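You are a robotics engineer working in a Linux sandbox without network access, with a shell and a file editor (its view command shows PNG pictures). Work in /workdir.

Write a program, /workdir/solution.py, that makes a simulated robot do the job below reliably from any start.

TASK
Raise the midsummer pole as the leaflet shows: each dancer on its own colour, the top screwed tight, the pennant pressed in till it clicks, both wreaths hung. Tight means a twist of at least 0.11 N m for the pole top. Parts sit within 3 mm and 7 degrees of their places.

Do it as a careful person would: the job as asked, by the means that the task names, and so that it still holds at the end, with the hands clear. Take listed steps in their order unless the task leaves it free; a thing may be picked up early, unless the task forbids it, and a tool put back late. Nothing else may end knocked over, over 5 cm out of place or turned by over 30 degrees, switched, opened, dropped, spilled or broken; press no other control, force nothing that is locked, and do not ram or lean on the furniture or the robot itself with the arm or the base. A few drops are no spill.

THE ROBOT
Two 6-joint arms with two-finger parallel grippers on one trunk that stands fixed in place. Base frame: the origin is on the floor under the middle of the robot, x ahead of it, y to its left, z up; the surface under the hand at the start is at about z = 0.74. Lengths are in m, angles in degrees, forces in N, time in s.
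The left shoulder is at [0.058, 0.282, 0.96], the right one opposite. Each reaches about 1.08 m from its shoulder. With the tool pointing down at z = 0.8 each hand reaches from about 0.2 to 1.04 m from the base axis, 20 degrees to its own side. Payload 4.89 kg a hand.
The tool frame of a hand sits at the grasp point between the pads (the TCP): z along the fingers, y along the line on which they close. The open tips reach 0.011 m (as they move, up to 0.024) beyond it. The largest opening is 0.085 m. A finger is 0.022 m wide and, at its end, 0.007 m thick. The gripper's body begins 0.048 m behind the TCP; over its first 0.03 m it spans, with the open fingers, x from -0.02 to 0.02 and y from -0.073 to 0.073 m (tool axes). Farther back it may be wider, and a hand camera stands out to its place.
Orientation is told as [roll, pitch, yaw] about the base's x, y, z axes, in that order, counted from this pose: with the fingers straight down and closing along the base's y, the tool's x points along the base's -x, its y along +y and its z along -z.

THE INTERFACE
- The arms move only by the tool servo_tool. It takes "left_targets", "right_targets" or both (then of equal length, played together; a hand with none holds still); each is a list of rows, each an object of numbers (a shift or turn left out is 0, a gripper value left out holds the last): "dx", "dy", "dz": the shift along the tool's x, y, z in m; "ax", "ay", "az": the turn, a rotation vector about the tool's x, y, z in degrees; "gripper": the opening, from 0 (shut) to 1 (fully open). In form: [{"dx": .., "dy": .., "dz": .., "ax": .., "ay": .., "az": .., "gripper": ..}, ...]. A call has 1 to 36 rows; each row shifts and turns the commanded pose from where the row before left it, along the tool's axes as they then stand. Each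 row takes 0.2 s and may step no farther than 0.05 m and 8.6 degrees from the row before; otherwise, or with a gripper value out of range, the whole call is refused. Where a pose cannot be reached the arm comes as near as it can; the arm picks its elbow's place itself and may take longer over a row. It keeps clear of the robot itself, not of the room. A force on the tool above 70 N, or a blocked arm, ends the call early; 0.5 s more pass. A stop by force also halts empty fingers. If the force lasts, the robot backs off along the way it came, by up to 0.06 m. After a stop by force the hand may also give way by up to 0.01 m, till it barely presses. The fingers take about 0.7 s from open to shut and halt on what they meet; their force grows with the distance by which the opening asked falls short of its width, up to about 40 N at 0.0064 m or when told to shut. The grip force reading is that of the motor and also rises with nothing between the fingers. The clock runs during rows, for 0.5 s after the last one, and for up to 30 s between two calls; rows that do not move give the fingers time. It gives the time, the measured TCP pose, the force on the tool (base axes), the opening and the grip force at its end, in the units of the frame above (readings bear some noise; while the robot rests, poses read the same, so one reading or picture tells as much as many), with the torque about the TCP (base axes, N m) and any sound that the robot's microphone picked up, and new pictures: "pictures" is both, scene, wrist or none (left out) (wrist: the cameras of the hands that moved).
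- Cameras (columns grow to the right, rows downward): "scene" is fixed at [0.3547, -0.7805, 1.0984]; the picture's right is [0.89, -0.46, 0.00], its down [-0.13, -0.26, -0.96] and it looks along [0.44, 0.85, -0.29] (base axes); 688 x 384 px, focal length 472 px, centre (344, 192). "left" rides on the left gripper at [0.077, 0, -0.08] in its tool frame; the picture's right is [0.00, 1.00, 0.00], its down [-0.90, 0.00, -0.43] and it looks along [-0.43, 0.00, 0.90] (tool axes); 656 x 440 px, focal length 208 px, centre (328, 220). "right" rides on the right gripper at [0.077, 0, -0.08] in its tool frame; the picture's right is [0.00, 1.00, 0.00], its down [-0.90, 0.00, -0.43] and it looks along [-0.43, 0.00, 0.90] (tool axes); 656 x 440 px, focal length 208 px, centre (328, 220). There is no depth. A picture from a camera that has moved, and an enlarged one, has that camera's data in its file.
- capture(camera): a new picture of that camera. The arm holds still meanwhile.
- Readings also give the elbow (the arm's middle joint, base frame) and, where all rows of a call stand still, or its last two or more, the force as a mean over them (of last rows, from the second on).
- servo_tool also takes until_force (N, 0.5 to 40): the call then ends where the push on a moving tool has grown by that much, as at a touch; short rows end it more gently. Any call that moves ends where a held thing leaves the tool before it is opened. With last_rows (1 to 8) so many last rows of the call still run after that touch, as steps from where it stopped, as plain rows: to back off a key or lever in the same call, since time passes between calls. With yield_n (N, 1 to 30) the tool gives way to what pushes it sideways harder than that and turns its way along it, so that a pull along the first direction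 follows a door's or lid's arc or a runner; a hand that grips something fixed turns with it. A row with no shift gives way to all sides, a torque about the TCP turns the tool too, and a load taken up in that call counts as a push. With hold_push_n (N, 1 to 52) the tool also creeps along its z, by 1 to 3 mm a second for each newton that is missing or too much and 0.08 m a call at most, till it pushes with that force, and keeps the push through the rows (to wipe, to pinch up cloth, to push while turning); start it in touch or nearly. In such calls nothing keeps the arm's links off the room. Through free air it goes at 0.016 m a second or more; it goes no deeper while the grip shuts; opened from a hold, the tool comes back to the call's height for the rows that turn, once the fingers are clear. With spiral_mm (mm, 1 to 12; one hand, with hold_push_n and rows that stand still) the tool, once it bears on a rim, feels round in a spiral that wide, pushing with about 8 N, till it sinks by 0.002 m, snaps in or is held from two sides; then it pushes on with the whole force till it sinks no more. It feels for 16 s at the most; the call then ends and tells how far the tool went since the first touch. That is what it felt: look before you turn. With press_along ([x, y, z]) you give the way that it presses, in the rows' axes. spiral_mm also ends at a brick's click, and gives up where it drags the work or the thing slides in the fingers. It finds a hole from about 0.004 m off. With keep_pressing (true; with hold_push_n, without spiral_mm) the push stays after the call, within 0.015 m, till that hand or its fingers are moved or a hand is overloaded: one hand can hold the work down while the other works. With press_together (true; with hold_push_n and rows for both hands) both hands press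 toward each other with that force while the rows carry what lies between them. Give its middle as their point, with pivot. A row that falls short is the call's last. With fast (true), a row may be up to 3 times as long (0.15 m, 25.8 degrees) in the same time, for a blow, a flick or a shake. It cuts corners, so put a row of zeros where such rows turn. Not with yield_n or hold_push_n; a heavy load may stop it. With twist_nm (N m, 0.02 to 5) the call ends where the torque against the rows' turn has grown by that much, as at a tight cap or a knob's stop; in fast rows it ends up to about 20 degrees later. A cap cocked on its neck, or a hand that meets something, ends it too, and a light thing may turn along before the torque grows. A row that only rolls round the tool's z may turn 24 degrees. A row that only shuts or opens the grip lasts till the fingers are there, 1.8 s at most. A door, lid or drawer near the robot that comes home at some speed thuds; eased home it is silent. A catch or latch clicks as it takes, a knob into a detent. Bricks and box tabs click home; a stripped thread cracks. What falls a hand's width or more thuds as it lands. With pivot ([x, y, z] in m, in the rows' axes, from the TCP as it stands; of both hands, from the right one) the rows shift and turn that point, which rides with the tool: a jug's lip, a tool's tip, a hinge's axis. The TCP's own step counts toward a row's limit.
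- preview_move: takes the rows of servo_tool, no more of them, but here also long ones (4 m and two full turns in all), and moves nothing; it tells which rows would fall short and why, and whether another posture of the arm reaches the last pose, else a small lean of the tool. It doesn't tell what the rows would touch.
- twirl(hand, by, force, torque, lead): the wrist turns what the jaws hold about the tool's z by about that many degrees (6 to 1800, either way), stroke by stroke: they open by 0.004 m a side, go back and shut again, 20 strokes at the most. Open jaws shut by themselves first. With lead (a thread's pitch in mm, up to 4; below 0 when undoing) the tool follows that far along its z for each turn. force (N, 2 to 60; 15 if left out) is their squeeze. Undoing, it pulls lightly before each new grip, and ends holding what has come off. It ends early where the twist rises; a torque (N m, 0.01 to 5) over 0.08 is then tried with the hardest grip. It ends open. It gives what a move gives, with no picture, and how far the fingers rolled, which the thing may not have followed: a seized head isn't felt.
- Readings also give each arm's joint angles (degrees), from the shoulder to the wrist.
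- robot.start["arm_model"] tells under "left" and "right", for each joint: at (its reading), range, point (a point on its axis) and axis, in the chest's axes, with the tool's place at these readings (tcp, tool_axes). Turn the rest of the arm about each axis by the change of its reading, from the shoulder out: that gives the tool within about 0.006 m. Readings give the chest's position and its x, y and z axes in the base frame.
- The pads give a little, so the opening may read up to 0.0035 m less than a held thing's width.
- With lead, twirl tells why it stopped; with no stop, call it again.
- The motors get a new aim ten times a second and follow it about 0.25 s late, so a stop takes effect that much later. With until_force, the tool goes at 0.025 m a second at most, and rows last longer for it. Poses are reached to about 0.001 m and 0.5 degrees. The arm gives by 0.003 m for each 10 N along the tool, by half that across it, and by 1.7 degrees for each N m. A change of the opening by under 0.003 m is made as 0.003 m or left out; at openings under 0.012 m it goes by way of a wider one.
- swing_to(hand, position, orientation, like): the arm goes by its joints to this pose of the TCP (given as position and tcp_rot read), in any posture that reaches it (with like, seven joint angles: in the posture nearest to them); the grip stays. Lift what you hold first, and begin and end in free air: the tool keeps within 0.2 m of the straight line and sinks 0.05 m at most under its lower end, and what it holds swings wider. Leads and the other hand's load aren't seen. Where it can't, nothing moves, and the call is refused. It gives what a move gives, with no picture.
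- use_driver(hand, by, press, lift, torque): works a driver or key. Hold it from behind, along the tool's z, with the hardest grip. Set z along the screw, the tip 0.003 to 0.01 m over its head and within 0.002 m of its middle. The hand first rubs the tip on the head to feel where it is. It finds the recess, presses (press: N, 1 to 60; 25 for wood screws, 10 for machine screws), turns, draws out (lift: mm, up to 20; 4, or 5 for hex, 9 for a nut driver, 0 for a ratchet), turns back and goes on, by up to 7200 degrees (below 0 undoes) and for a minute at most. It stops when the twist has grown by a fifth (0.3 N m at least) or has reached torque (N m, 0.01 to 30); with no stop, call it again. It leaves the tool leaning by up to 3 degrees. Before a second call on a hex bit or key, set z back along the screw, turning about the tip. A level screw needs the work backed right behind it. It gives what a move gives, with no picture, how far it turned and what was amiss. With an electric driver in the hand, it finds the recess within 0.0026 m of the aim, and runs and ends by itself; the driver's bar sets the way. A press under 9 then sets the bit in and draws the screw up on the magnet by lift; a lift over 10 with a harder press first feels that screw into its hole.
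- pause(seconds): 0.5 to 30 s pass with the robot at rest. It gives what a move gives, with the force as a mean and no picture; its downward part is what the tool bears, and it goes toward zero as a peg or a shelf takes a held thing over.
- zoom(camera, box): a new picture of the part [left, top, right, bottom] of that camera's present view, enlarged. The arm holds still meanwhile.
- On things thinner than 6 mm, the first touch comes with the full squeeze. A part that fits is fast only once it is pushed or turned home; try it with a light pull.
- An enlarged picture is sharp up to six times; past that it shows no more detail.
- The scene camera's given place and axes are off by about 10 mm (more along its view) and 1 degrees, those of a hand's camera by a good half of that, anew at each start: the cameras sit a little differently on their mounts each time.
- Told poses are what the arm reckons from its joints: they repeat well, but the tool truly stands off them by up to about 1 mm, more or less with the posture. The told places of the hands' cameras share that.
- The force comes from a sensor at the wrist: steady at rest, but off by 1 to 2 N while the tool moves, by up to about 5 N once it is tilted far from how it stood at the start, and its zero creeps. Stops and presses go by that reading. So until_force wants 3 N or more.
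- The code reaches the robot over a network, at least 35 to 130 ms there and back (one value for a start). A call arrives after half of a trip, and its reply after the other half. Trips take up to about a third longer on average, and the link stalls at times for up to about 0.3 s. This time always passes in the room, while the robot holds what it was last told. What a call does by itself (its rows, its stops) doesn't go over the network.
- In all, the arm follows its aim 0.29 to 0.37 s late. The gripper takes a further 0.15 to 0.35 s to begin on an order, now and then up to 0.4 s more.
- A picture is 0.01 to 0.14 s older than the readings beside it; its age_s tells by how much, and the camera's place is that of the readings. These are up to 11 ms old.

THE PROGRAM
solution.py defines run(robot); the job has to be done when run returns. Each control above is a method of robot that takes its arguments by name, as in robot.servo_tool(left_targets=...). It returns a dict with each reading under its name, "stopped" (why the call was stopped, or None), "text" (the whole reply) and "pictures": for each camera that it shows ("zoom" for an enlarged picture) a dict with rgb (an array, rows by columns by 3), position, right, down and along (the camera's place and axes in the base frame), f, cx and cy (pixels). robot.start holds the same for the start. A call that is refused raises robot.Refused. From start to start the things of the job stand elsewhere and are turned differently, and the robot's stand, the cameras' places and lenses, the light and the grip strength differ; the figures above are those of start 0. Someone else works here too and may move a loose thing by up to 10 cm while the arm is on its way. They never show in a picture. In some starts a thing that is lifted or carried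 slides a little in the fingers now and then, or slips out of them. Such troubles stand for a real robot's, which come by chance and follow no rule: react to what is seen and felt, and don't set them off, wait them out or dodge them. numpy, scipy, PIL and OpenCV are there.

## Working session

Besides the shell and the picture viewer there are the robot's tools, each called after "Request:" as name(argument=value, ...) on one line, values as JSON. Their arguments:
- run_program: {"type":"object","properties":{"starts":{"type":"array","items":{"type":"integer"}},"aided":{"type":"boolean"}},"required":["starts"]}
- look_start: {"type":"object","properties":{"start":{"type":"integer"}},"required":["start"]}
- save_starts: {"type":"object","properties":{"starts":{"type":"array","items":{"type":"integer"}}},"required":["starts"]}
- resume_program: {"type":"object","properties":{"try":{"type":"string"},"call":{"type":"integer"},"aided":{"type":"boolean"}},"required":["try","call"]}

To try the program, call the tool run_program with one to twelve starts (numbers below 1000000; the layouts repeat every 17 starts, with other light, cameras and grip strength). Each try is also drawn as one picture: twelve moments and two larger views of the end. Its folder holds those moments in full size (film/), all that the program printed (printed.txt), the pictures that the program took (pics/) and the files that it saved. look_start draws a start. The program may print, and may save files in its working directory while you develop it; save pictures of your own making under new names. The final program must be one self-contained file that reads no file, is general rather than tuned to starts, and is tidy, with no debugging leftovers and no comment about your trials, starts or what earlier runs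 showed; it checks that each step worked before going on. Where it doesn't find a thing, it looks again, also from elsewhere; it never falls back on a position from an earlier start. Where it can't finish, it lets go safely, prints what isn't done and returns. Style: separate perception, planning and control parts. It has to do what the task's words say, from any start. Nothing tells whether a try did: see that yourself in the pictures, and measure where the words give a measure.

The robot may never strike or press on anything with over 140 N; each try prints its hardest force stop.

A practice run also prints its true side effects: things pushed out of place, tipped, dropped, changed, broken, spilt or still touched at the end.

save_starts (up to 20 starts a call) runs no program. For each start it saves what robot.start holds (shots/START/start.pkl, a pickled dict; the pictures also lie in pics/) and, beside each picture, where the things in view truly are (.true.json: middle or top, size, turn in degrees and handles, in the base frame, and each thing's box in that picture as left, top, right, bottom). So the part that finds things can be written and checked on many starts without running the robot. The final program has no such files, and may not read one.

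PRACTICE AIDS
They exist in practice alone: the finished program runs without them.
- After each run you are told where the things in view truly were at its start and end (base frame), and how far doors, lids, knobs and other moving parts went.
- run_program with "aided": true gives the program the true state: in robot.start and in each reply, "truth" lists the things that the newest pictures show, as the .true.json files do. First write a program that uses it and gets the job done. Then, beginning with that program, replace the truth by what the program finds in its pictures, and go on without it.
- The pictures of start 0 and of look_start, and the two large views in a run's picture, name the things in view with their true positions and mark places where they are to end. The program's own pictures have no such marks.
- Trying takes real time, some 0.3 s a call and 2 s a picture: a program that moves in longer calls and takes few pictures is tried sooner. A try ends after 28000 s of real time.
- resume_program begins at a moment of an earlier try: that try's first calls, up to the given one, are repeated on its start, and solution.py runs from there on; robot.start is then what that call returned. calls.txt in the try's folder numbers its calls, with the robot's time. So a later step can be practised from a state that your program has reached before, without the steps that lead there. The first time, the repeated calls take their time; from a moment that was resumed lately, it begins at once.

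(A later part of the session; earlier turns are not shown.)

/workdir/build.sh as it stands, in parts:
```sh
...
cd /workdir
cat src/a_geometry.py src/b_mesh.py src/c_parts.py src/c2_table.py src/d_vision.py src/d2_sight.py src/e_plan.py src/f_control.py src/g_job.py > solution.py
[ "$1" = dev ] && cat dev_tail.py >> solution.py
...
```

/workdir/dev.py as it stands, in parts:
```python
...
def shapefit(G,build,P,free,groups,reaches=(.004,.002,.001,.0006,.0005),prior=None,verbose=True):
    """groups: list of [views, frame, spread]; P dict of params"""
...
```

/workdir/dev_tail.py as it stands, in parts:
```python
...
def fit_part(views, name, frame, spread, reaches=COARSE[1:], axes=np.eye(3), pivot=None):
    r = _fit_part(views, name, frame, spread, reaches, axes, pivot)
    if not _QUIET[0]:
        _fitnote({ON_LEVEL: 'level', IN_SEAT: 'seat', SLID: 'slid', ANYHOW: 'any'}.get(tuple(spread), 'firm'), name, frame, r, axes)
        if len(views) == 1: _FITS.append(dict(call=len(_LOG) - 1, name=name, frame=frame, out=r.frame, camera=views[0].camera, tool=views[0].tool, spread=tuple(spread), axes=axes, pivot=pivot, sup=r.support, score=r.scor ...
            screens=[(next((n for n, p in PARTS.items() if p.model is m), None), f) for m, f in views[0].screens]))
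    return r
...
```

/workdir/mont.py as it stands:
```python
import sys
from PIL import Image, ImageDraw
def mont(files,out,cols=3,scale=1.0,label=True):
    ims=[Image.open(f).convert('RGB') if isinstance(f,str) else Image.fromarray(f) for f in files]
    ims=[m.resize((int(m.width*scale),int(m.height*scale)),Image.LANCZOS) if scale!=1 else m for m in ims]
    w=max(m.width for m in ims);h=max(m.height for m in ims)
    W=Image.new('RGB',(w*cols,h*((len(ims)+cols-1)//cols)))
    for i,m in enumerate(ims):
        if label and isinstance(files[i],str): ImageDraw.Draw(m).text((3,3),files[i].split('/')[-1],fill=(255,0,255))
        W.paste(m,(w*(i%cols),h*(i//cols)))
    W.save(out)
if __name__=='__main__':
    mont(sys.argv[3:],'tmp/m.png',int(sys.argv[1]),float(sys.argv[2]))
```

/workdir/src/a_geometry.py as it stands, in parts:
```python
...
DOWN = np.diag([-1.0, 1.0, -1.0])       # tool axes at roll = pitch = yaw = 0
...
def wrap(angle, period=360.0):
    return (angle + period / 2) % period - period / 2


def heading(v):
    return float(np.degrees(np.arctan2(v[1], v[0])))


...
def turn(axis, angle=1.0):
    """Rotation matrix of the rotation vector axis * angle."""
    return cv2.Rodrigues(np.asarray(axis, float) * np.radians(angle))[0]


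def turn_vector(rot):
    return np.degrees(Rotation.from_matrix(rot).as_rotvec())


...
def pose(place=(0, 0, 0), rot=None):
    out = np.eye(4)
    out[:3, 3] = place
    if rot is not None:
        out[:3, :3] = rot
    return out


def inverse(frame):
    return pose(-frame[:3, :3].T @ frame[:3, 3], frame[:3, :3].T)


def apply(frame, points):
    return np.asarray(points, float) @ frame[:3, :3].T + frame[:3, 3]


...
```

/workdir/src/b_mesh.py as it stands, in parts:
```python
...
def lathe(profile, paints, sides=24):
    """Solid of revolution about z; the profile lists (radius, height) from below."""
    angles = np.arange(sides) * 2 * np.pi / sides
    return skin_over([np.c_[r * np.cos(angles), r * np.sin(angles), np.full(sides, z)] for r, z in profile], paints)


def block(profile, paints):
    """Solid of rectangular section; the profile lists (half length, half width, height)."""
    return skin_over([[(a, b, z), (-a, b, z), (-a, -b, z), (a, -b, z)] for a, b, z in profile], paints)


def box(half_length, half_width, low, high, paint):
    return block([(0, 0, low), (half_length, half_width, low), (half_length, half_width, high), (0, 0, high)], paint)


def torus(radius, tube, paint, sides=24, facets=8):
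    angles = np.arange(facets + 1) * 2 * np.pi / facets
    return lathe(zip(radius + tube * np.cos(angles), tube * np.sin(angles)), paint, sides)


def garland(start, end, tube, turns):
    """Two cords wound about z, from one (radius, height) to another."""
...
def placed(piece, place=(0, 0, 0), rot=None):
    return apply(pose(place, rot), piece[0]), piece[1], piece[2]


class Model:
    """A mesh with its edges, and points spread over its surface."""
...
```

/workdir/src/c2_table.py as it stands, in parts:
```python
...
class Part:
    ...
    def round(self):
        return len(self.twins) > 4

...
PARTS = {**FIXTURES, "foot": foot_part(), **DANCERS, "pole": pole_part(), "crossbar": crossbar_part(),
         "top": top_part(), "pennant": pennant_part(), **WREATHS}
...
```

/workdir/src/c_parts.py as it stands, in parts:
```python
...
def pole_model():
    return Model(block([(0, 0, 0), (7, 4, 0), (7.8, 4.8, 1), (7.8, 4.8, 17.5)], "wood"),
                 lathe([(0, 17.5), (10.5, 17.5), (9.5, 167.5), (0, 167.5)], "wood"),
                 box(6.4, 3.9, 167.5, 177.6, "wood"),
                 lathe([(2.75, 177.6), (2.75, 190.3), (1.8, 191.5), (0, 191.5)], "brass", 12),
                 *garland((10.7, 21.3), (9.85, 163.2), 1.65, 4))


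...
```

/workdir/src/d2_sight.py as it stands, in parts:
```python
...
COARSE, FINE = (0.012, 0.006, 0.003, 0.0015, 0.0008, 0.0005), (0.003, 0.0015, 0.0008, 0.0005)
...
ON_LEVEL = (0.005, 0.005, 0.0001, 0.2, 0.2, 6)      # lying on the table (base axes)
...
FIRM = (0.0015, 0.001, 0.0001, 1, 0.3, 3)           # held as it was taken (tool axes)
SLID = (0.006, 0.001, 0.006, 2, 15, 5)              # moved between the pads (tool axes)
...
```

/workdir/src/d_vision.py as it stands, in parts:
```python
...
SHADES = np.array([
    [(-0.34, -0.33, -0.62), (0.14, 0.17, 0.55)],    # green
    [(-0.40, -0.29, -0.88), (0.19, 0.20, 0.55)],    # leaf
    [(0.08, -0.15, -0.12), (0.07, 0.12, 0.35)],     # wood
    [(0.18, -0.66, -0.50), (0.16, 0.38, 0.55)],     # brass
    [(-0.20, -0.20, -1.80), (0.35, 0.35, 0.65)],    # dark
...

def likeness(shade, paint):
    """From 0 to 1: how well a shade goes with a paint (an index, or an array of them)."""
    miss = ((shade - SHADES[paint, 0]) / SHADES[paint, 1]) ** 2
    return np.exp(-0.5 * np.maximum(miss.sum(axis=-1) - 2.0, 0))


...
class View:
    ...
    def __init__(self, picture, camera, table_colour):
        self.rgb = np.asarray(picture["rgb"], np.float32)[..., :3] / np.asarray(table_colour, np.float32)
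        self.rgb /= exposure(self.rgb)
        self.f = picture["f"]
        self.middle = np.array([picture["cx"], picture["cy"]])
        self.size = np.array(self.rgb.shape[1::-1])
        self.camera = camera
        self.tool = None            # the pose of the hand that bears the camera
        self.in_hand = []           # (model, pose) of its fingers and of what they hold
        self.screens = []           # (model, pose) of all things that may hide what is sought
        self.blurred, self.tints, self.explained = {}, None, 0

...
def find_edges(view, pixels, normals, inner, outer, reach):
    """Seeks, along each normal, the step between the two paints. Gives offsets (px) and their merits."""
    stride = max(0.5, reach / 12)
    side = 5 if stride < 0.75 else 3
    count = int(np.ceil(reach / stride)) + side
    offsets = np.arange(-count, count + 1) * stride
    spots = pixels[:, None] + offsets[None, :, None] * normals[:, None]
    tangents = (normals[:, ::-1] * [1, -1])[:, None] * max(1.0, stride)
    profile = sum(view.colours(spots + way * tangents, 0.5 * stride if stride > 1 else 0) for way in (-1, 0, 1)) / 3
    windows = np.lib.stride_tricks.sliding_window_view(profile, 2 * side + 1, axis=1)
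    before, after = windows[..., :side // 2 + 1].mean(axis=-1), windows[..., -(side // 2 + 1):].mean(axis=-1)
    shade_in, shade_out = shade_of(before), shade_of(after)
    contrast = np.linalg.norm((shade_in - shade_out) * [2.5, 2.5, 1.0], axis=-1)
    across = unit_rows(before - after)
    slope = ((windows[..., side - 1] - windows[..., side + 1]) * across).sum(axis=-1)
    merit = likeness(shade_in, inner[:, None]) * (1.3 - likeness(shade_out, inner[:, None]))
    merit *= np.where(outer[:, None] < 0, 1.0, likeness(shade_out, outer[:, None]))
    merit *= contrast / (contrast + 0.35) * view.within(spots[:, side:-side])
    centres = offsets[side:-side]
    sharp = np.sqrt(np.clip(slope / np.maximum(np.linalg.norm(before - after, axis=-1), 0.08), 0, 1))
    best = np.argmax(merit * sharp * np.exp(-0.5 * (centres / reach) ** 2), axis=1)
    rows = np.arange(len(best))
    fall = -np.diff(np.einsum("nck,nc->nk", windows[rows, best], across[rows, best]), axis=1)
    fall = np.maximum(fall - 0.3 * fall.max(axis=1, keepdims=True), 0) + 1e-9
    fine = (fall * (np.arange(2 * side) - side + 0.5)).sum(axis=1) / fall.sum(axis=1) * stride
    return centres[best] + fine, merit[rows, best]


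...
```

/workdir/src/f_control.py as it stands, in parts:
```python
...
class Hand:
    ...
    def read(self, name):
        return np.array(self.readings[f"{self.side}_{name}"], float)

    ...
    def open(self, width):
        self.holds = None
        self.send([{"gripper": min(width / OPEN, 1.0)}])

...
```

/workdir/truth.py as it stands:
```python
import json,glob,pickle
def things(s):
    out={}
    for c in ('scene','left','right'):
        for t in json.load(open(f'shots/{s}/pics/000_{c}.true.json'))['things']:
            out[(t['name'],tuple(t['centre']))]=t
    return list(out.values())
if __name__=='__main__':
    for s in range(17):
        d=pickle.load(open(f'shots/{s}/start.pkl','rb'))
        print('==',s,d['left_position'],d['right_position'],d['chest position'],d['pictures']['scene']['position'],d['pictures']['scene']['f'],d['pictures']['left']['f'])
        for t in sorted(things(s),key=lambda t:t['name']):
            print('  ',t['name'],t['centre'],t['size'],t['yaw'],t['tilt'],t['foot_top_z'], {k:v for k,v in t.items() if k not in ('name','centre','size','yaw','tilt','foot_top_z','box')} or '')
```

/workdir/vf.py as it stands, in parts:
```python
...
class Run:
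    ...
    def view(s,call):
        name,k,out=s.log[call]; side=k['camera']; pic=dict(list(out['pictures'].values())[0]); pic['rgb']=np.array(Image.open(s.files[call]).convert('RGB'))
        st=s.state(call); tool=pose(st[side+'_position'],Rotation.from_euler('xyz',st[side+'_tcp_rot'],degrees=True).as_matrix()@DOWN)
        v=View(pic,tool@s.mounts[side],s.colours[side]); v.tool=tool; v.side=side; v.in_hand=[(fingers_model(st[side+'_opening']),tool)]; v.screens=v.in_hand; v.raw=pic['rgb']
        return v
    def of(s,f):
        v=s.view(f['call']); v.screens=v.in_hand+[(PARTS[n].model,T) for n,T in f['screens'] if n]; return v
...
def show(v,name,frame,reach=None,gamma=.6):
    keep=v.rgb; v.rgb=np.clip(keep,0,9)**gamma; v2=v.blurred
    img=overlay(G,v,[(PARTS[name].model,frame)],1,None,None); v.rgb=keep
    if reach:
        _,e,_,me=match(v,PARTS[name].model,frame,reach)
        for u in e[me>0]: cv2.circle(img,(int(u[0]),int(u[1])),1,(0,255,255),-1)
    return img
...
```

```bash
cd /workdir && export OMP_NUM_THREADS=1 OPENBLAS_NUM_THREADS=1 && for s in 0 1; do awk '/fit_in pole/{p=1} p&&n++<30' runs/015_start$s/trace.txt | cut -c1-150; done
```

```text
 188  443.6 fit_in pole carry(0.1 right w20 c0.0 tilt0 sp16 goal[709 70 745])
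 188  443.6   grasp right pole carry(0.1 right w20 c0.0 tilt0 sp16 goal[709 70 745])
 191  454.7     travel right [810.1 -290.1 976.3] ->  lean 0 roll -15
 193  455.8     ~ level pole sup 0.86 sc 0.94 at [810.3 -290.2 746.5] d [0.1 -0.1 -0.0] [0.0 -0.0 1.6]
 195  462.7     feel [0.1 0.0 -79.9]  -> 0 at[809.9 -290.4 895.6] F[-0.2 -0.3 0.7] M[0.06 -0.01 0.00] w36.0
 196  464.3     shut ->  at[809.9 -290.4 895.5] F[0.0 -0.5 0.8] M[0.05 0.00 0.00] w20.4
 196  464.3   lift right pole
 197  466.8     feel [0.0 0.0 33.5]  -> 0 at[810.0 -290.4 929.0] F[-0.2 0.1 -0.4] M[0.00 0.00 -0.01] w20.4
 197  466.8   insert right  [709.4 70.4 894.8]
 199  474.0     travel right [709.1 70.3 936.5] ->  lean 0 roll 16
 200  474.0     ~ firm pole sup 0.10 sc 0.50 at [709.2 71.1 787.3] d [-0.4 1.0 -0.0] [-0.3 -0.0 -0.0]
 200  474.0     ~ slid pole sup 0.39 sc 0.50 at [709.7 69.6 789.5] d [-0.6 -0.6 -2.2] [0.2 0.7 -0.5]
 200  474.0     ~ slid pole sup 0.37 sc 0.50 at [709.7 69.6 789.4] d [-20.5 -0.6 -0.8] [0.2 -7.3 -0.6]
 200  474.0     ~ slid pole sup 0.22 sc 0.70 at [749.6 79.2 792.6] d [-21.7 0.8 -4.1] [-0.2 -9.9 -0.8]
 200  474.0     ~ slid pole sup 0.18 sc 0.49 at [671.4 62.3 794.4] d [-10.5 0.1 1.6] [0.2 -3.5 0.5]
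 200  474.0     ~ slid pole sup 0.28 sc 0.70 at [759.6 80.8 796.5] d [-2.8 0.2 -0.7] [-0.2 -1.3 -0.2]
 201  474.0     ~ level foot sup 0.93 sc 0.94 at [709.0 69.6 740.5] d [-0.4 -0.5 0.0] [0.0 0.0 0.2]
 204  479.2     ~ firm pole sup 0.24 sc 0.72 at [710.9 69.4 767.5] d [-0.4 0.2 -0.0] [-0.1 -0.0 -0.0]
 204  479.2     ~ slid pole sup 0.28 sc 0.71 at [716.2 70.1 766.2] d [-5.9 -0.2 -0.6] [0.1 -2.2 -0.0]
 204  479.2     ~ slid pole sup 0.21 sc 0.73 at [707.0 69.7 766.9] d [-16.1 1.3 -4.2] [-0.1 -7.2 -1.1]
 204  479.2     ~ slid pole sup 0.38 sc 0.67 at [732.1 72.1 768.8] d [-1.9 -1.6 -0.1] [0.2 -0.1 0.9]
 204  479.2     ~ slid pole sup 0.19 sc 0.61 at [676.3 62.5 773.0] d [-14.1 0.5 -2.7] [-0.1 -4.4 -0.3]
 204  479.2     ~ slid pole sup 0.00 sc 0.00 at [747.2 76.5 774.4] d [9.7 -0.4 6.5] [0.1 4.7 0.2]
 205  479.2     ~ level foot sup 0.80 sc 0.88 at [696.9 69.6 740.5] d [-12.1 0.1 -0.0] [0.0 0.0 -3.3]
 209  485.6     trim [699.3 70.4 914.5] ->  err[0.4 0.3 -0.6] 0.3
 210  486.9       !! ['stopped in row 4 (right hand): the force on the tool changed by as much as was asked; the commanded pose now l']
 210  486.9     feel [-0.0 -0.0 -24.5]  0.002 -> 1 at[699.9 71.0 913.2] F[0.4 -0.5 1.4] M[0.11 0.06 -0.05] w20.4
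 213  490.8     ~ firm pole sup 0.18 sc 0.72 at [697.6 68.7 768.4] d [-0.3 0.2 -0.0] [-0.0 -0.0 -0.0]
 213  490.8     ~ slid pole sup 0.19 sc 0.71 at [702.7 69.8 767.9] d [-5.3 0.6 -1.5] [-0.0 -2.1 -0.4]
 213  490.8     ~ slid pole sup 0.35 sc 0.72 at [690.7 67.1 767.9] d [-12.9 -0.3 -2.9] [0.1 -6.0 0.4]
 250  557.0 fit_in pole carry(0.1 right w20 c0.0 tilt0 sp16 goal[719 19 744])
 250  557.0   grasp right pole carry(0.1 right w20 c0.0 tilt0 sp16 goal[719 19 744])
 254  569.8     travel right [810.3 -189.8 977.0] ->  lean 0 roll -8
 256  571.4     ~ level pole sup 0.76 sc 0.94 at [810.5 -189.5 747.2] d [0.2 0.3 -0.0] [0.1 -0.1 -0.9]
 258  578.5     feel [0.1 0.1 -79.9]  -> 0 at[810.7 -190.1 897.2] F[0.7 -0.4 0.7] M[0.07 0.09 0.00] w36.7
 259  580.0     shut ->  at[810.6 -190.0 897.4] F[0.2 -0.4 0.9] M[0.11 0.05 0.00] w20.3
 259  580.0   lift right pole
 260  582.6     feel [0.0 0.0 33.5]  -> 0 at[810.3 -190.2 930.2] F[0.2 0.3 -0.3] M[-0.02 0.02 0.01] w20.3
 260  582.6   insert right  [719.3 19.6 893.9]
 262  589.5     travel right [719.8 19.5 936.8] ->  lean 1 roll 14
 263  589.5     ~ firm pole sup 0.59 sc 0.61 at [720.1 17.8 786.0] d [-0.2 -0.8 0.0] [0.2 0.0 0.0]
 263  589.5     ~ slid pole sup 0.58 sc 0.59 at [720.1 17.4 787.0] d [-0.1 -1.2 -1.0] [0.4 -0.2 -1.4]
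 263  589.5     ~ slid pole sup 0.59 sc 0.61 at [720.3 17.8 786.8] d [-20.2 -0.8 0.7] [0.2 -8.3 -0.4]
 263  589.5     ~ slid pole sup 0.26 sc 0.58 at [732.1 20.0 787.0] d [7.6 -0.6 0.4] [0.2 3.0 -0.5]
 263  589.5     ~ slid pole sup 0.22 sc 0.48 at [689.4 15.4 790.2] d [-18.4 2.2 4.3] [-0.6 -6.9 1.3]
 263  589.5     ~ slid pole sup 0.16 sc 0.51 at [773.4 27.8 796.8] d [-5.5 -0.2 -1.9] [0.0 -2.1 0.2]
 264  589.5     ~ level foot sup 0.69 sc 0.98 at [719.1 18.0 739.6] d [0.1 -1.2 0.0] [-0.0 0.0 -0.2]
 266  592.6     ~ firm pole sup 0.58 sc 0.60 at [720.3 16.8 767.4] d [-0.0 0.0 -0.0] [-0.0 0.0 0.0]
 266  592.6     ~ slid pole sup 0.58 sc 0.60 at [719.9 16.7 767.6] d [0.4 0.0 -0.2] [0.0 0.2 -0.3]
 266  592.6     ~ slid pole sup 0.62 sc 0.60 at [719.9 16.7 767.9] d [-19.5 0.0 0.9] [-0.0 -7.9 -1.3]
 266  592.6     ~ slid pole sup 0.22 sc 0.56 at [742.8 22.3 768.9] d [-3.2 1.8 -0.0] [-0.6 -0.9 -0.1]
 266  592.6     ~ slid pole sup 0.19 sc 0.53 at [697.0 13.6 768.9] d [-25.3 0.7 7.1] [-0.4 -10.5 -0.1]
 266  592.6     ~ slid pole sup 0.12 sc 0.50 at [769.2 25.1 776.1] d [-0.7 0.2 0.1] [-0.0 -0.4 -0.0]
 267  592.6     ~ level foot sup 0.76 sc 0.98 at [718.9 18.0 739.6] d [-0.2 -0.0 0.0] [-0.0 0.0 0.1]
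 271  599.2     trim [719.5 18.7 914.8] ->  err[0.0 -0.2 0.4] 0.4
 272  602.4       !! ['stopped in row 13 (right hand): the force on the tool changed by as much as was asked; the commanded pose now ']
 272  602.4     feel [-0.1 -0.1 -24.5]  0.002 -> 1 at[719.4 18.4 895.5] F[0.9 0.2 1.0] M[0.02 0.03 0.02] w20.3
 272  602.4   release right 0.0799 0.0284
 275  607.2   ~ seat pole sup 0.81 sc 0.96 at [720.0 18.2 744.1] d [1.1 0.2 0.0] [0.2 -0.3 -0.1]
 275  607.2 fit_in crossbar carry(0.5 right w20 c0.0 tilt0 sp16 goal[720 18 912])
```

```bash
cd /workdir && export OMP_NUM_THREADS=1 OPENBLAS_NUM_THREADS=1 && python vf.py 015_start0 193 200 015_start1 256 263
```

```text
(no output)
```

View /workdir/tmp/m.png

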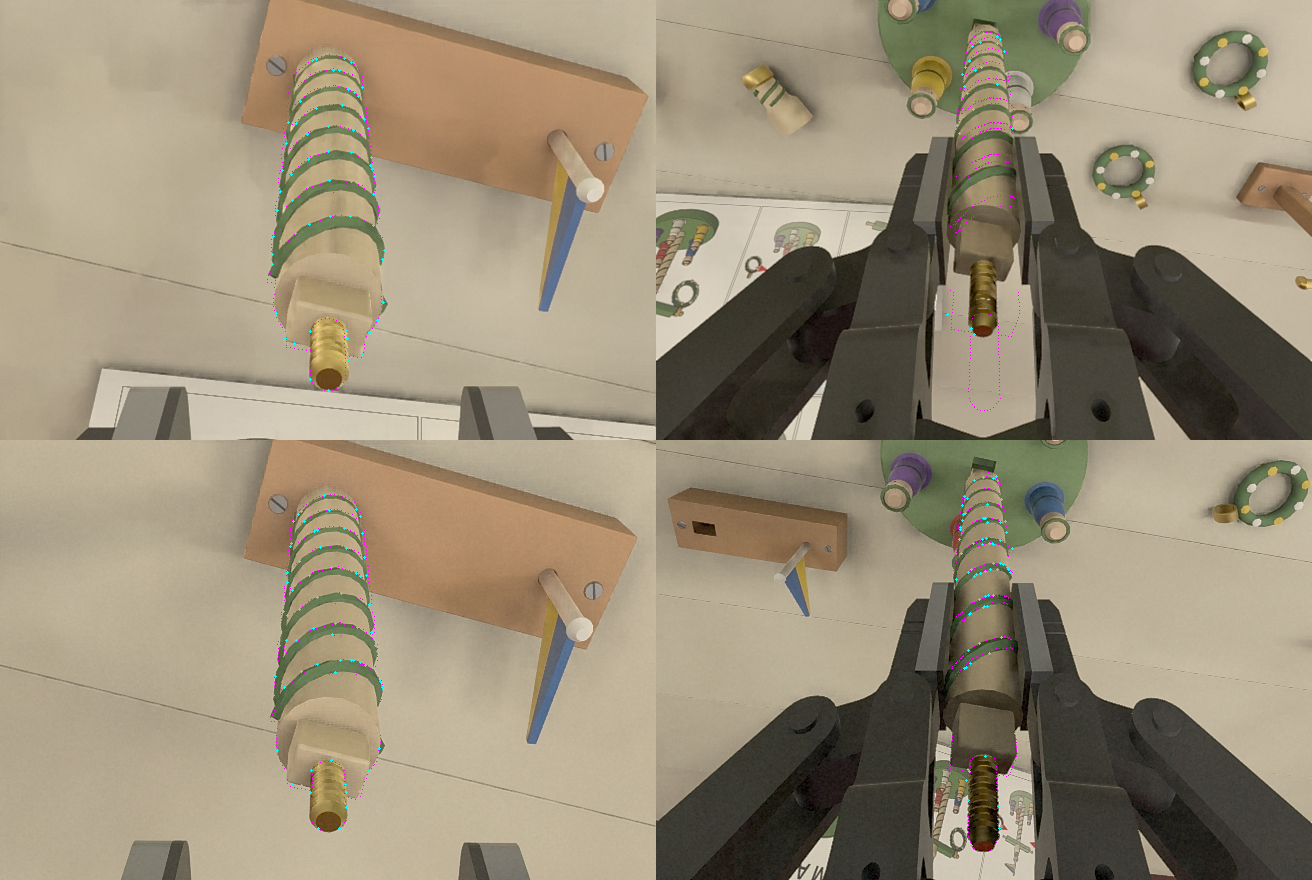

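```bash
cd /workdir && export OMP_NUM_THREADS=1 OPENBLAS_NUM_THREADS=1 && python - <<'E'
import re
p='src/d_vision.py'; s=open(p).read()
s=s.replace('''def likeness(shade, paint):
    """From 0 to 1: how well a shade goes with a paint (an index, or an array of them)."""
    miss = ((shade - SHADES[paint, 0]) / SHADES[paint, 1]) ** 2
    return np.exp(-0.5 * np.maximum(miss.sum(axis=-1) - 2.0, 0))
''','''def likeness(shade, paint, gloom=0.0):
    """From 0 to 1: how well a shade goes with a paint (an index, or an array of them) that may lie in gloom."""
    miss = shade - SHADES[paint, 0]
    miss[..., 2] -= np.clip(miss[..., 2], -gloom, 0)
    return np.exp(-0.5 * np.maximum(((miss / SHADES[paint, 1]) ** 2).sum(axis=-1) - 2.0, 0))
''')
s=s.replace('''        self.blurred, self.tints''','''        self.gloom = 0.0            # how much darker than in the open what is sought may be (log)
        self.blurred, self.tints''')
s=s.replace('''    merit = likeness(shade_in, inner[:, None]) * (1.3 - likeness(shade_out, inner[:, None]))
    merit *= np.where(outer[:, None] < 0, 1.0, likeness(shade_out, outer[:, None]))''','''    merit = likeness(shade_in, inner[:, None], view.gloom) * (1.3 - likeness(shade_out, inner[:, None], view.gloom))
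    merit *= np.where(outer[:, None] < 0, 1.0, likeness(shade_out, outer[:, None], view.gloom))''')
open(p,'w').write(s)
E
cat > t8.py <<'E'
from vf import *
from dev import shapefit
from truth import things
def build(r0=10.5,r1=9.5,sh=167.5,ta=6.4,tb=3.9,tz=177.6,sr=2.75,sz=190.3,sr2=1.8,sz2=191.5,g0=10.7,z0=21.3,g1=9.85,z1=163.2,t=1.65):
    return Model(block([(0, 0, 0), (7, 4, 0), (7.8, 4.8, 1), (7.8, 4.8, 17.5)], "wood"),
                 lathe([(0, 17.5), (r0, 17.5), (r1, sh), (0, sh)], "wood"),
                 box(ta, tb, sh, tz, "wood"),
                 lathe([(sr, tz), (sr, sz), (sr2, sz2), (0, sz2)], "brass", 12),
                 *garland((g0, z0), (g1, z1), t, 4))
import inspect
P={k:v.default for k,v in inspect.signature(build).parameters.items()}
groups=[]
for s in (0,1,3,5):
    R=Run(f'015_start{s}')
    fs=[f for f in R.fits if f['name']=='pole']
    pre=[f for f in fs if f['spread']==ON_LEVEL][-1]
    T=pre['out']; print(s,'pre',T[:3,3]*1e3,'yaw',heading(T[:3,0]),[t['centre'] for t in things(s) if 'garl' in t['name']], 'foot z',R.frames['foot'][2,3])
    yaw=-90 if heading(T[:3,0])<0 else 90
    v=R.of(pre); v.gloom=.6
    T=pose(T[:3,3],turn(Z,yaw)); groups.append([[v],T,(.002,.002,.0002,.1,.1,.01)])
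    if s:
        f=[f for f in fs if f['spread'][1]==.001][0]; v=R.of(f); v.gloom=1.4
        T2=pose(f['out'][:3,3],f['out'][:3,:3]@turn(Z,wrap(yaw-heading(pre['out'][:3,0]))))
        groups.append([[v],T2,(.002,.002,.0002,.5,.5,.3)])
Q=shapefit(G,build,P,'r1 sh ta tb tz sr sz sz2 g0 z0 g1 z1 t'.split(),groups,(.002,.001,.001,.0006,.0005,.0005,.0005))
for g in groups: print(g[1][:3,3]*1e3,heading(g[1][:3,0]),g[1][:2,2]*57.3)
PARTS['pole'].model=build(**Q)
mont([show(g[0][0],'pole',g[1],.001) for g in groups[1:5]],'tmp/m.png',2)
E
python t8.py
```

```text
0 pre [ 810.28 -290.23  746.5 ] yaw 95.32827225745004 [[0.81, -0.29, 0.842]] foot z 0.7404928289270543
1 pre [ 810.45 -189.53  747.19] yaw 92.94364828458754 [[0.81, -0.19, 0.842]] foot z 0.7397059343538606
3 pre [ 811.22 -289.49  746.27] yaw 117.91664423691459 [[0.81, -0.29, 0.842]] foot z 0.7399914091314447
5 pre [ 810.67 -289.98  746.61] yaw 96.93530342165768 [[0.81, -0.29, 0.842]] foot z 0.7401791605422804
r1=9.50(±0.27) sh=167.42(±0.66) ta=6.37(±0.24) tb=3.56(±0.35) tz=177.53(±0.49) sr=2.95(±0.11) sz=190.13(±0.64) sz2=191.71(±0.46) g0=9.59(±0.20) z0=20.56(±1.21) g1=9.58(±0.17) z1=163.09(±0.61) t=2.10(±0.13) | med abs res mm 0.104
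[ 809.8  -290.11  746.53] 90.00003620874439 [ 0.04 -0.03]
[ 810.09 -189.81  747.19] 90.00000393203328 [ 0.   -0.02]
[719.64  17.69 786.02] 85.56789779495354 [-0.17  0.46]
[ 810.27 -290.03  746.28] 90.00001368918558 [ 0.03 -0.02]
[768.7  -48.8  786.87] 62.908129381732465 [0.19 0.03]
[ 810.08 -290.03  746.59] 89.99998416653884 [-0.02  0.02]
[719.48  20.84 786.56] 83.48587674466872 [ 0.19 -0.37]
```

View /workdir/tmp/m.png

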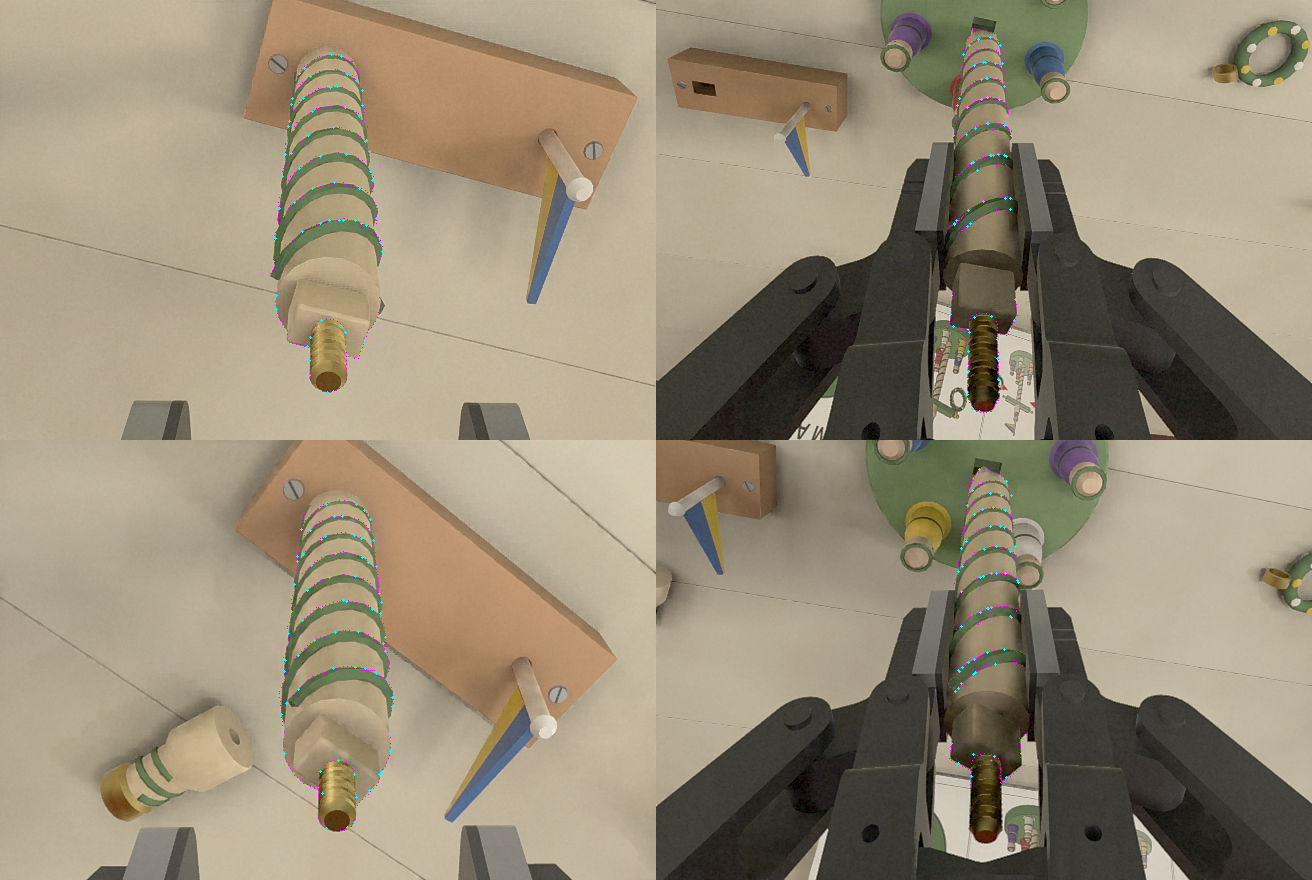

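```bash
cd /workdir && export OMP_NUM_THREADS=1 OPENBLAS_NUM_THREADS=1 && python - <<'E'
p='src/c_parts.py'; s=open(p).read()
s=s.replace('''                 box(6.4, 3.9, 167.5, 177.6, "wood"),
                 lathe([(2.75, 177.6), (2.75, 190.3), (1.8, 191.5), (0, 191.5)], "brass", 12),
                 *garland((10.7, 21.3), (9.85, 163.2), 1.65, 4))''','''                 box(6.4, 3.8, 167.5, 177.5, "wood"),
                 lathe([(2.95, 177.5), (2.95, 190.2), (1.9, 191.6), (0, 191.6)], "brass", 12),
                 *garland((9.9, 20.7), (9.55, 163.1), 2.05, 4))''')
open(p,'w').write(s)
E
cat > t9.py <<'E'
# in-hand fits under wrong priors
from vf import *
import time,collections
rng=np.random.default_rng(0)
cases=[]
for s in (0,1,3,5):
    R=Run(f'015_start{s}'); seen=set(); last=None
    for f in R.fits:
        if f['call'] in seen or f['spread'][1]!=0.001 or f['spread'][2]!=0.0001: continue
        seen.add(f['call'])
        if last and last[0]==f['name'] and f['call']-last[1]<12: last=(f['name'],f['call']); continue
        last=(f['name'],f['call']); cases.append((s,R,f))
if __name__=='__main__':
  for s,R,f in cases:
    v=R.of(f); out=[]
    for gl in (0,.8,1.4,2):
        v.gloom=gl
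        a=fit_part([v],f['name'],f['frame'],FIRM,FINE,f['axes'],f['pivot']); t=time.time()
        b=fit_part([v],f['name'],a.frame,SLID,FINE,f['axes'],f['pivot']); t=time.time()-t
        out.append('%.2f %.2f %s %4.1f'%(a.support,b.support,(b.frame[:3,3]-a.frame[:3,3])@f['axes'][:,::2]*1e3,turn_vector(b.frame[:3,:3]@a.frame[:3,:3].T)@f['axes'][:,1]))
    print(s,f['call']+1,f['name'][:6].ljust(6),' | '.join(o.ljust(28) for o in out[::2]+out[3:]),'%.2fs'%t)
E
python t9.py
```

```text
0 69 blue d 0.38 0.49 [ 0.55 -2.08] -2.0 | 0.62 0.80 [ 0.51 -1.84] -1.7 | 0.62 0.82 [ 0.51 -1.83] -1.7 0.06s
0 93 white  0.47 0.60 [ 0.52 -1.58] -1.0 | 0.61 0.83 [ 0.7  -1.88] -1.0 | 0.62 0.83 [ 0.7  -1.87] -1.0 0.05s
0 111 red da 0.45 0.54 [ 0.59 -1.99] -1.4 | 0.67 0.82 [ 0.52 -1.64] -1.1 | 0.70 0.82 [ 0.53 -1.61] -1.1 0.06s
0 134 yellow 0.46 0.60 [ 0.4  -1.75] -1.8 | 0.72 0.89 [ 0.35 -1.55] -1.6 | 0.72 0.89 [ 0.32 -1.53] -1.6 0.06s
0 160 purple 0.27 0.48 [-0.33 -1.38] -3.2 | 0.78 0.82 [ 0.16 -1.47] -2.4 | 0.73 0.84 [-0.01 -1.44] -2.3 0.06s
0 182 left w 0.94 0.95 [-0.16  0.25] -0.4 | 0.97 0.98 [-0.17  0.28] -0.5 | 0.97 0.98 [-0.17  0.28] -0.5 0.07s
0 200 pole   0.07 0.52 [-0.2  -2.52]  0.7 | 0.14 0.53 [-0.64 -3.19]  0.4 | 0.14 0.46 [-0.36 -2.74]  0.7 0.06s
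1 54 crossb 0.92 0.93 [ 0.02 -0.05]  0.0 | 0.95 0.96 [ 0.02 -0.05]  0.0 | 0.95 0.96 [ 0.02 -0.05]  0.0 0.06s
1 84 blue d 0.31 0.42 [-0.45 -0.65] -2.0 | 0.70 0.79 [-0.5  -0.43] -1.7 | 0.75 0.84 [-0.45 -0.5 ] -1.7 0.06s
1 108 yellow 0.27 0.34 [ 0.29 -2.24] -2.8 | 0.77 0.83 [-0.51 -0.33] -1.5 | 0.84 0.88 [-0.53 -0.26] -1.5 0.07s
1 130 red da 0.34 0.43 [-0.37 -0.83] -2.0 | 0.77 0.80 [-0.48 -0.12] -1.1 | 0.80 0.83 [-0.47 -0.1 ] -1.1 0.06s
1 151 white  0.43 0.53 [-0.36 -0.71] -1.8 | 0.78 0.83 [-0.38 -0.53] -1.6 | 0.78 0.86 [-0.38 -0.49] -1.5 0.05s
1 174 purple 0.28 0.58 [-2.48  2.43] -1.1 | 0.49 0.89 [-2.35  2.23] -1.3 | 0.52 0.93 [-2.35  2.22] -1.3 0.06s
1 226 top    0.72 0.73 [ 0.83 -0.65]  0.7 | 0.93 0.93 [ 0.5  -0.43]  0.5 | 0.93 0.93 [ 0.5  -0.43]  0.5 0.19s
1 245 right  0.48 0.88 [-0.91  2.08]  1.0 | 0.52 0.99 [-0.89  2.02]  1.0 | 0.52 0.99 [-0.89  2.02]  1.0 0.06s
1 263 pole   0.59 0.69 [0.04 0.05]  0.0   | 0.84 0.84 [ 0.02 -0.15] -0.1 | 0.82 0.91 [0.47 0.11]  0.2   0.06s
1 284 crossb 0.93 0.95 [-0.07  0.16] -0.2 | 0.95 0.96 [-0.08  0.19] -0.2 | 0.95 0.96 [-0.08  0.19] -0.2 0.06s
1 306 top    0.51 0.44 [ 0.67 -1.61] -3.2 | 0.79 0.75 [ 0.19 -0.52] -0.5 | 0.75 0.76 [ 0.23 -0.58] -0.6 0.19s
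3 58 crossb 0.96 0.96 [ 0.22 -0.57]  0.3 | 0.96 0.96 [ 0.21 -0.57]  0.2 | 0.96 0.96 [ 0.21 -0.57]  0.2 0.05s
3 89 white  0.38 0.47 [ 0.54 -2.09] -2.1 | 0.65 0.81 [ 0.32 -1.46] -1.7 | 0.67 0.81 [ 0.36 -1.53] -1.7 0.06s
3 111 blue d 0.45 0.48 [-0.42  0.63]  0.1 | 0.77 0.82 [ 0.47 -1.45] -1.1 | 0.75 0.86 [ 0.45 -1.4 ] -1.1 0.06s
3 134 red da 0.26 0.42 [-0.81 -0.69] -3.1 | 0.67 0.80 [-0.61 -0.79] -2.8 | 0.72 0.86 [-0.59 -0.78] -2.6 0.07s
3 157 yellow 0.27 0.44 [-0.59 -0.89] -3.0 | 0.69 0.79 [-0.48 -0.82] -2.4 | 0.69 0.83 [-0.46 -0.88] -2.5 0.05s
3 180 purple 0.29 0.44 [-0.87 -0.59] -3.0 | 0.78 0.84 [-0.56 -0.65] -2.2 | 0.80 0.87 [-0.56 -0.65] -2.3 0.06s
3 205 pole   0.67 0.71 [ 1.1  -2.34] -0.1 | 0.67 0.84 [ 1.29 -2.33] -0.0 | 0.67 0.87 [ 1.29 -2.4 ] -0.1 0.07s
5 67 blue d 0.43 0.60 [ 0.04 -1.31] -1.8 | 0.79 0.88 [-0.09 -0.85] -1.4 | 0.79 0.89 [-0.1  -0.86] -1.4 0.06s
5 91 purple 0.39 0.43 [-0.07 -0.65] -1.1 | 0.73 0.83 [ 0.28 -1.01] -0.9 | 0.78 0.82 [ 0.27 -1.08] -1.0 0.06s
5 110 white  0.34 0.40 [ 0.15 -1.4 ] -1.7 | 0.79 0.82 [ 0.04 -0.87] -1.2 | 0.79 0.86 [ 0.13 -1.01] -1.2 0.05s
5 132 red da 0.61 0.69 [-0.21 -1.02] -2.0 | 0.84 0.92 [-0.19 -0.72] -1.5 | 0.84 0.92 [-0.18 -0.72] -1.4 0.05s
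5 155 yellow 0.31 0.38 [-1.2  -0.03] -2.8 | 0.66 0.71 [-1.06 -0.14] -2.7 | 0.72 0.80 [-1.04 -0.15] -2.6 0.06s
5 188 left w 0.85 0.94 [-0.67  1.16] -0.1 | 0.92 0.97 [-0.69  1.18] -0.1 | 0.91 0.96 [-0.69  1.18] -0.1 0.07s
5 204 right  0.68 0.95 [-0.97  1.61]  0.1 | 0.71 1.00 [-0.99  1.59]  0.1 | 0.71 1.00 [-1.    1.59]  0.1 0.06s
5 222 pole   0.73 0.71 [0.43 0.35]  0.3   | 0.85 0.84 [0.29 0.47]  0.2   | 0.85 0.85 [0.29 0.42]  0.2   0.07s
```

```bash
cd /workdir && export OMP_NUM_THREADS=1 OPENBLAS_NUM_THREADS=1 && cat > t10.py <<'E'
from t9 import *
from dev import shapefit
import inspect
def tool_of(st,side): return pose(st[side+'_position'],Rotation.from_euler('xyz',st[side+'_tcp_rot'],degrees=True).as_matrix()@DOWN)
def pair(R,f):
    """pre-grasp view, and the in-hand view moved back to the moment of the grip"""
    pre=[g for g in R.fits if g['name']==f['name'] and g['call']<f['call'] and g['spread']==ON_LEVEL][-1]
    v0=R.of(pre); v0.gloom=.6; v1=R.of(f); v1.gloom=2
    c=next(i for i in range(pre['call'],f['call']) if R.log[i][0]=='servo_tool' and list(R.log[i][1].values())[0][0].get('gripper')==0)
    T=tool_of(R.log[c][2],v1.side)
    a=fit_part([v1],f['name'],f['frame'],SLID,FINE,f['axes'],f['pivot']); m=PARTS[f['name']].model
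    held=inverse(v1.tool)@a.frame; was=inverse(T)@pre['out']
    dy=(apply(held,m.centre)-apply(was,m.centre))[1]
    M=T@pose((0,-dy,0))@inverse(v1.tool); v1.camera=M@v1.camera; v1.screens=[(mm,M@TT) for mm,TT in v1.in_hand]
    return v0,v1,pre['out']
if __name__=='__main__':
    def build(colour='blue',r0=11.9,r1=11.3,z1=17,r2=11.15,z2=19.85,r3=9.6,z3=29.7,r4=5.6,z4=34.8,r5=8.65,z5=38.8,r6=8.65,z6=46.3,r7=4,z7=52.1,R=8,t=1.35,zw=48.55):
        profile=[(0,0),(r0,0),(r1,z1),(r2,z2),(r3,z3),(r4,z4),(r5,z5),(r6,z6),(r7,z7),(0,z7)]
        return Model(lathe(profile,[colour,colour,"dark",colour,colour]+["skin"]*4),placed(torus(R,t,"leaf",16,8),(0,0,zw)))
    P={k:v.default for k,v in inspect.signature(build).parameters.items()}
    for col in ('blue','red','yellow','white'):
        groups=[]; T0=[]
        for s,R,f in cases:
            if f['name']==col+' dancer':
                v0,v1,T=pair(R,f); groups.append([[v0,v1],T,(.002,.002,.0003,.05,.05,.01)]); T0.append(T)
        P['colour']=col
        Q=shapefit(G,build,P,'r0 r1 z1 r2 z2 r3 z3 r5 z5 r6 z6 R t zw'.split(),groups,(.002,.001,.0006,.0005,.0005,.0005),prior=.5)
        print(col,[(g[1][:3,3]-T[:3,3])*1e3 for g,T in zip(groups,T0)],[T[2,3].round(4) for T in T0])
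    for s,R,f in cases:
        if 'wreath' in f['name']:
            v0,v1,T=pair(R,f); r=fit_part([v0,v1],f['name'],T,(.003,.003,.003,3,3,3),FINE); m=PARTS[f['name']].model
            print(s,f['name'],r.support,'ring z',T[2,3],r.frame[2,3],'slope',np.degrees(np.arcsin(r.frame[2,[0,2]])),np.degrees(np.arcsin(T[2,[0,2]])))
    from truth import things
    print([(t['centre'],t['size'],t['tilt'],t['foot_top_z']) for t in things(1) if 'wreath' in t['name']])
E
python t10.py | sed 's/(±[0-9.]*)//g'
```

```text
r0=11.35 r1=11.38 z1=17.34 r2=11.13 z2=20.12 r3=9.73 z3=29.72 r5=8.41 z5=38.38 r6=8.88 z6=45.97 R=7.90 t=1.31 zw=48.66 | med abs res mm 0.084
blue [array([-0.57, -0.35,  1.26]), array([ 0.06,  0.03, -0.34]), array([-0.47, -0.  ,  0.66]), array([-0.17,  0.05,  0.14])] [np.float64(0.74), np.float64(0.7407), np.float64(0.7398), np.float64(0.7401)]
r0=11.36 r1=11.38 z1=17.16 r2=11.12 z2=19.89 r3=9.68 z3=30.14 r5=8.43 z5=38.28 r6=8.90 z6=45.93 R=7.92 t=1.31 zw=48.57 | med abs res mm 0.098
red [array([-0.51,  0.26,  1.29]), array([ 0.14, -0.05, -0.38]), array([-0.57,  0.33,  0.69]), array([ 0.14,  0.04, -0.5 ])] [np.float64(0.74), np.float64(0.7407), np.float64(0.7398), np.float64(0.7401)]
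r0=11.39 r1=11.39 z1=17.21 r2=11.17 z2=19.98 r3=9.66 z3=30.09 r5=8.39 z5=38.17 r6=8.85 z6=45.95 R=7.91 t=1.33 zw=48.53 | med abs res mm 0.099
yellow [array([-0.13, -0.31,  0.58]), array([ 0.23,  0.02, -0.61]), array([-0.83,  0.01,  0.88]), array([-0.13,  0.03,  0.16])] [np.float64(0.74), np.float64(0.7407), np.float64(0.7398), np.float64(0.7401)]
r0=11.43 r1=11.37 z1=17.30 r2=11.21 z2=20.16 r3=9.76 z3=29.66 r5=8.40 z5=38.42 r6=8.88 z6=46.13 R=7.92 t=1.31 zw=48.68 | med abs res mm 0.088
white [array([-0.41,  0.28,  1.14]), array([ 0.16, -0.02, -0.52]), array([-0.34,  0.31,  0.75]), array([-0.09,  0.02, -0.02])] [np.float64(0.74), np.float64(0.7407), np.float64(0.7398), np.float64(0.7401)]
0 left wreath 0.9843260188087775 ring z 0.7476394004072793 0.7472362537774994 slope [-0.51  3.97] [0.05 3.94]
1 right wreath 0.987012987012987 ring z 0.7483552933545886 0.7464696515163787 slope [-1.26  3.94] [-0.04  4.02]
5 left wreath 0.9348659003831418 ring z 0.7477167637663685 0.745832885376558 slope [0.36 3.41] [0.   4.13]
5 right wreath 0.9777777777777777 ring z 0.7477035050146568 0.7457249580163468 slope [0.68 3.8 ] [0.06 4.08]
[([0.678, 0.613, 0.747], [0.06, 0.018, 0.074], 86, [0.736, 0.759]), ([0.862, 0.589, 0.747], [0.06, 0.018, 0.074], 86, [0.736, 0.759])]
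```

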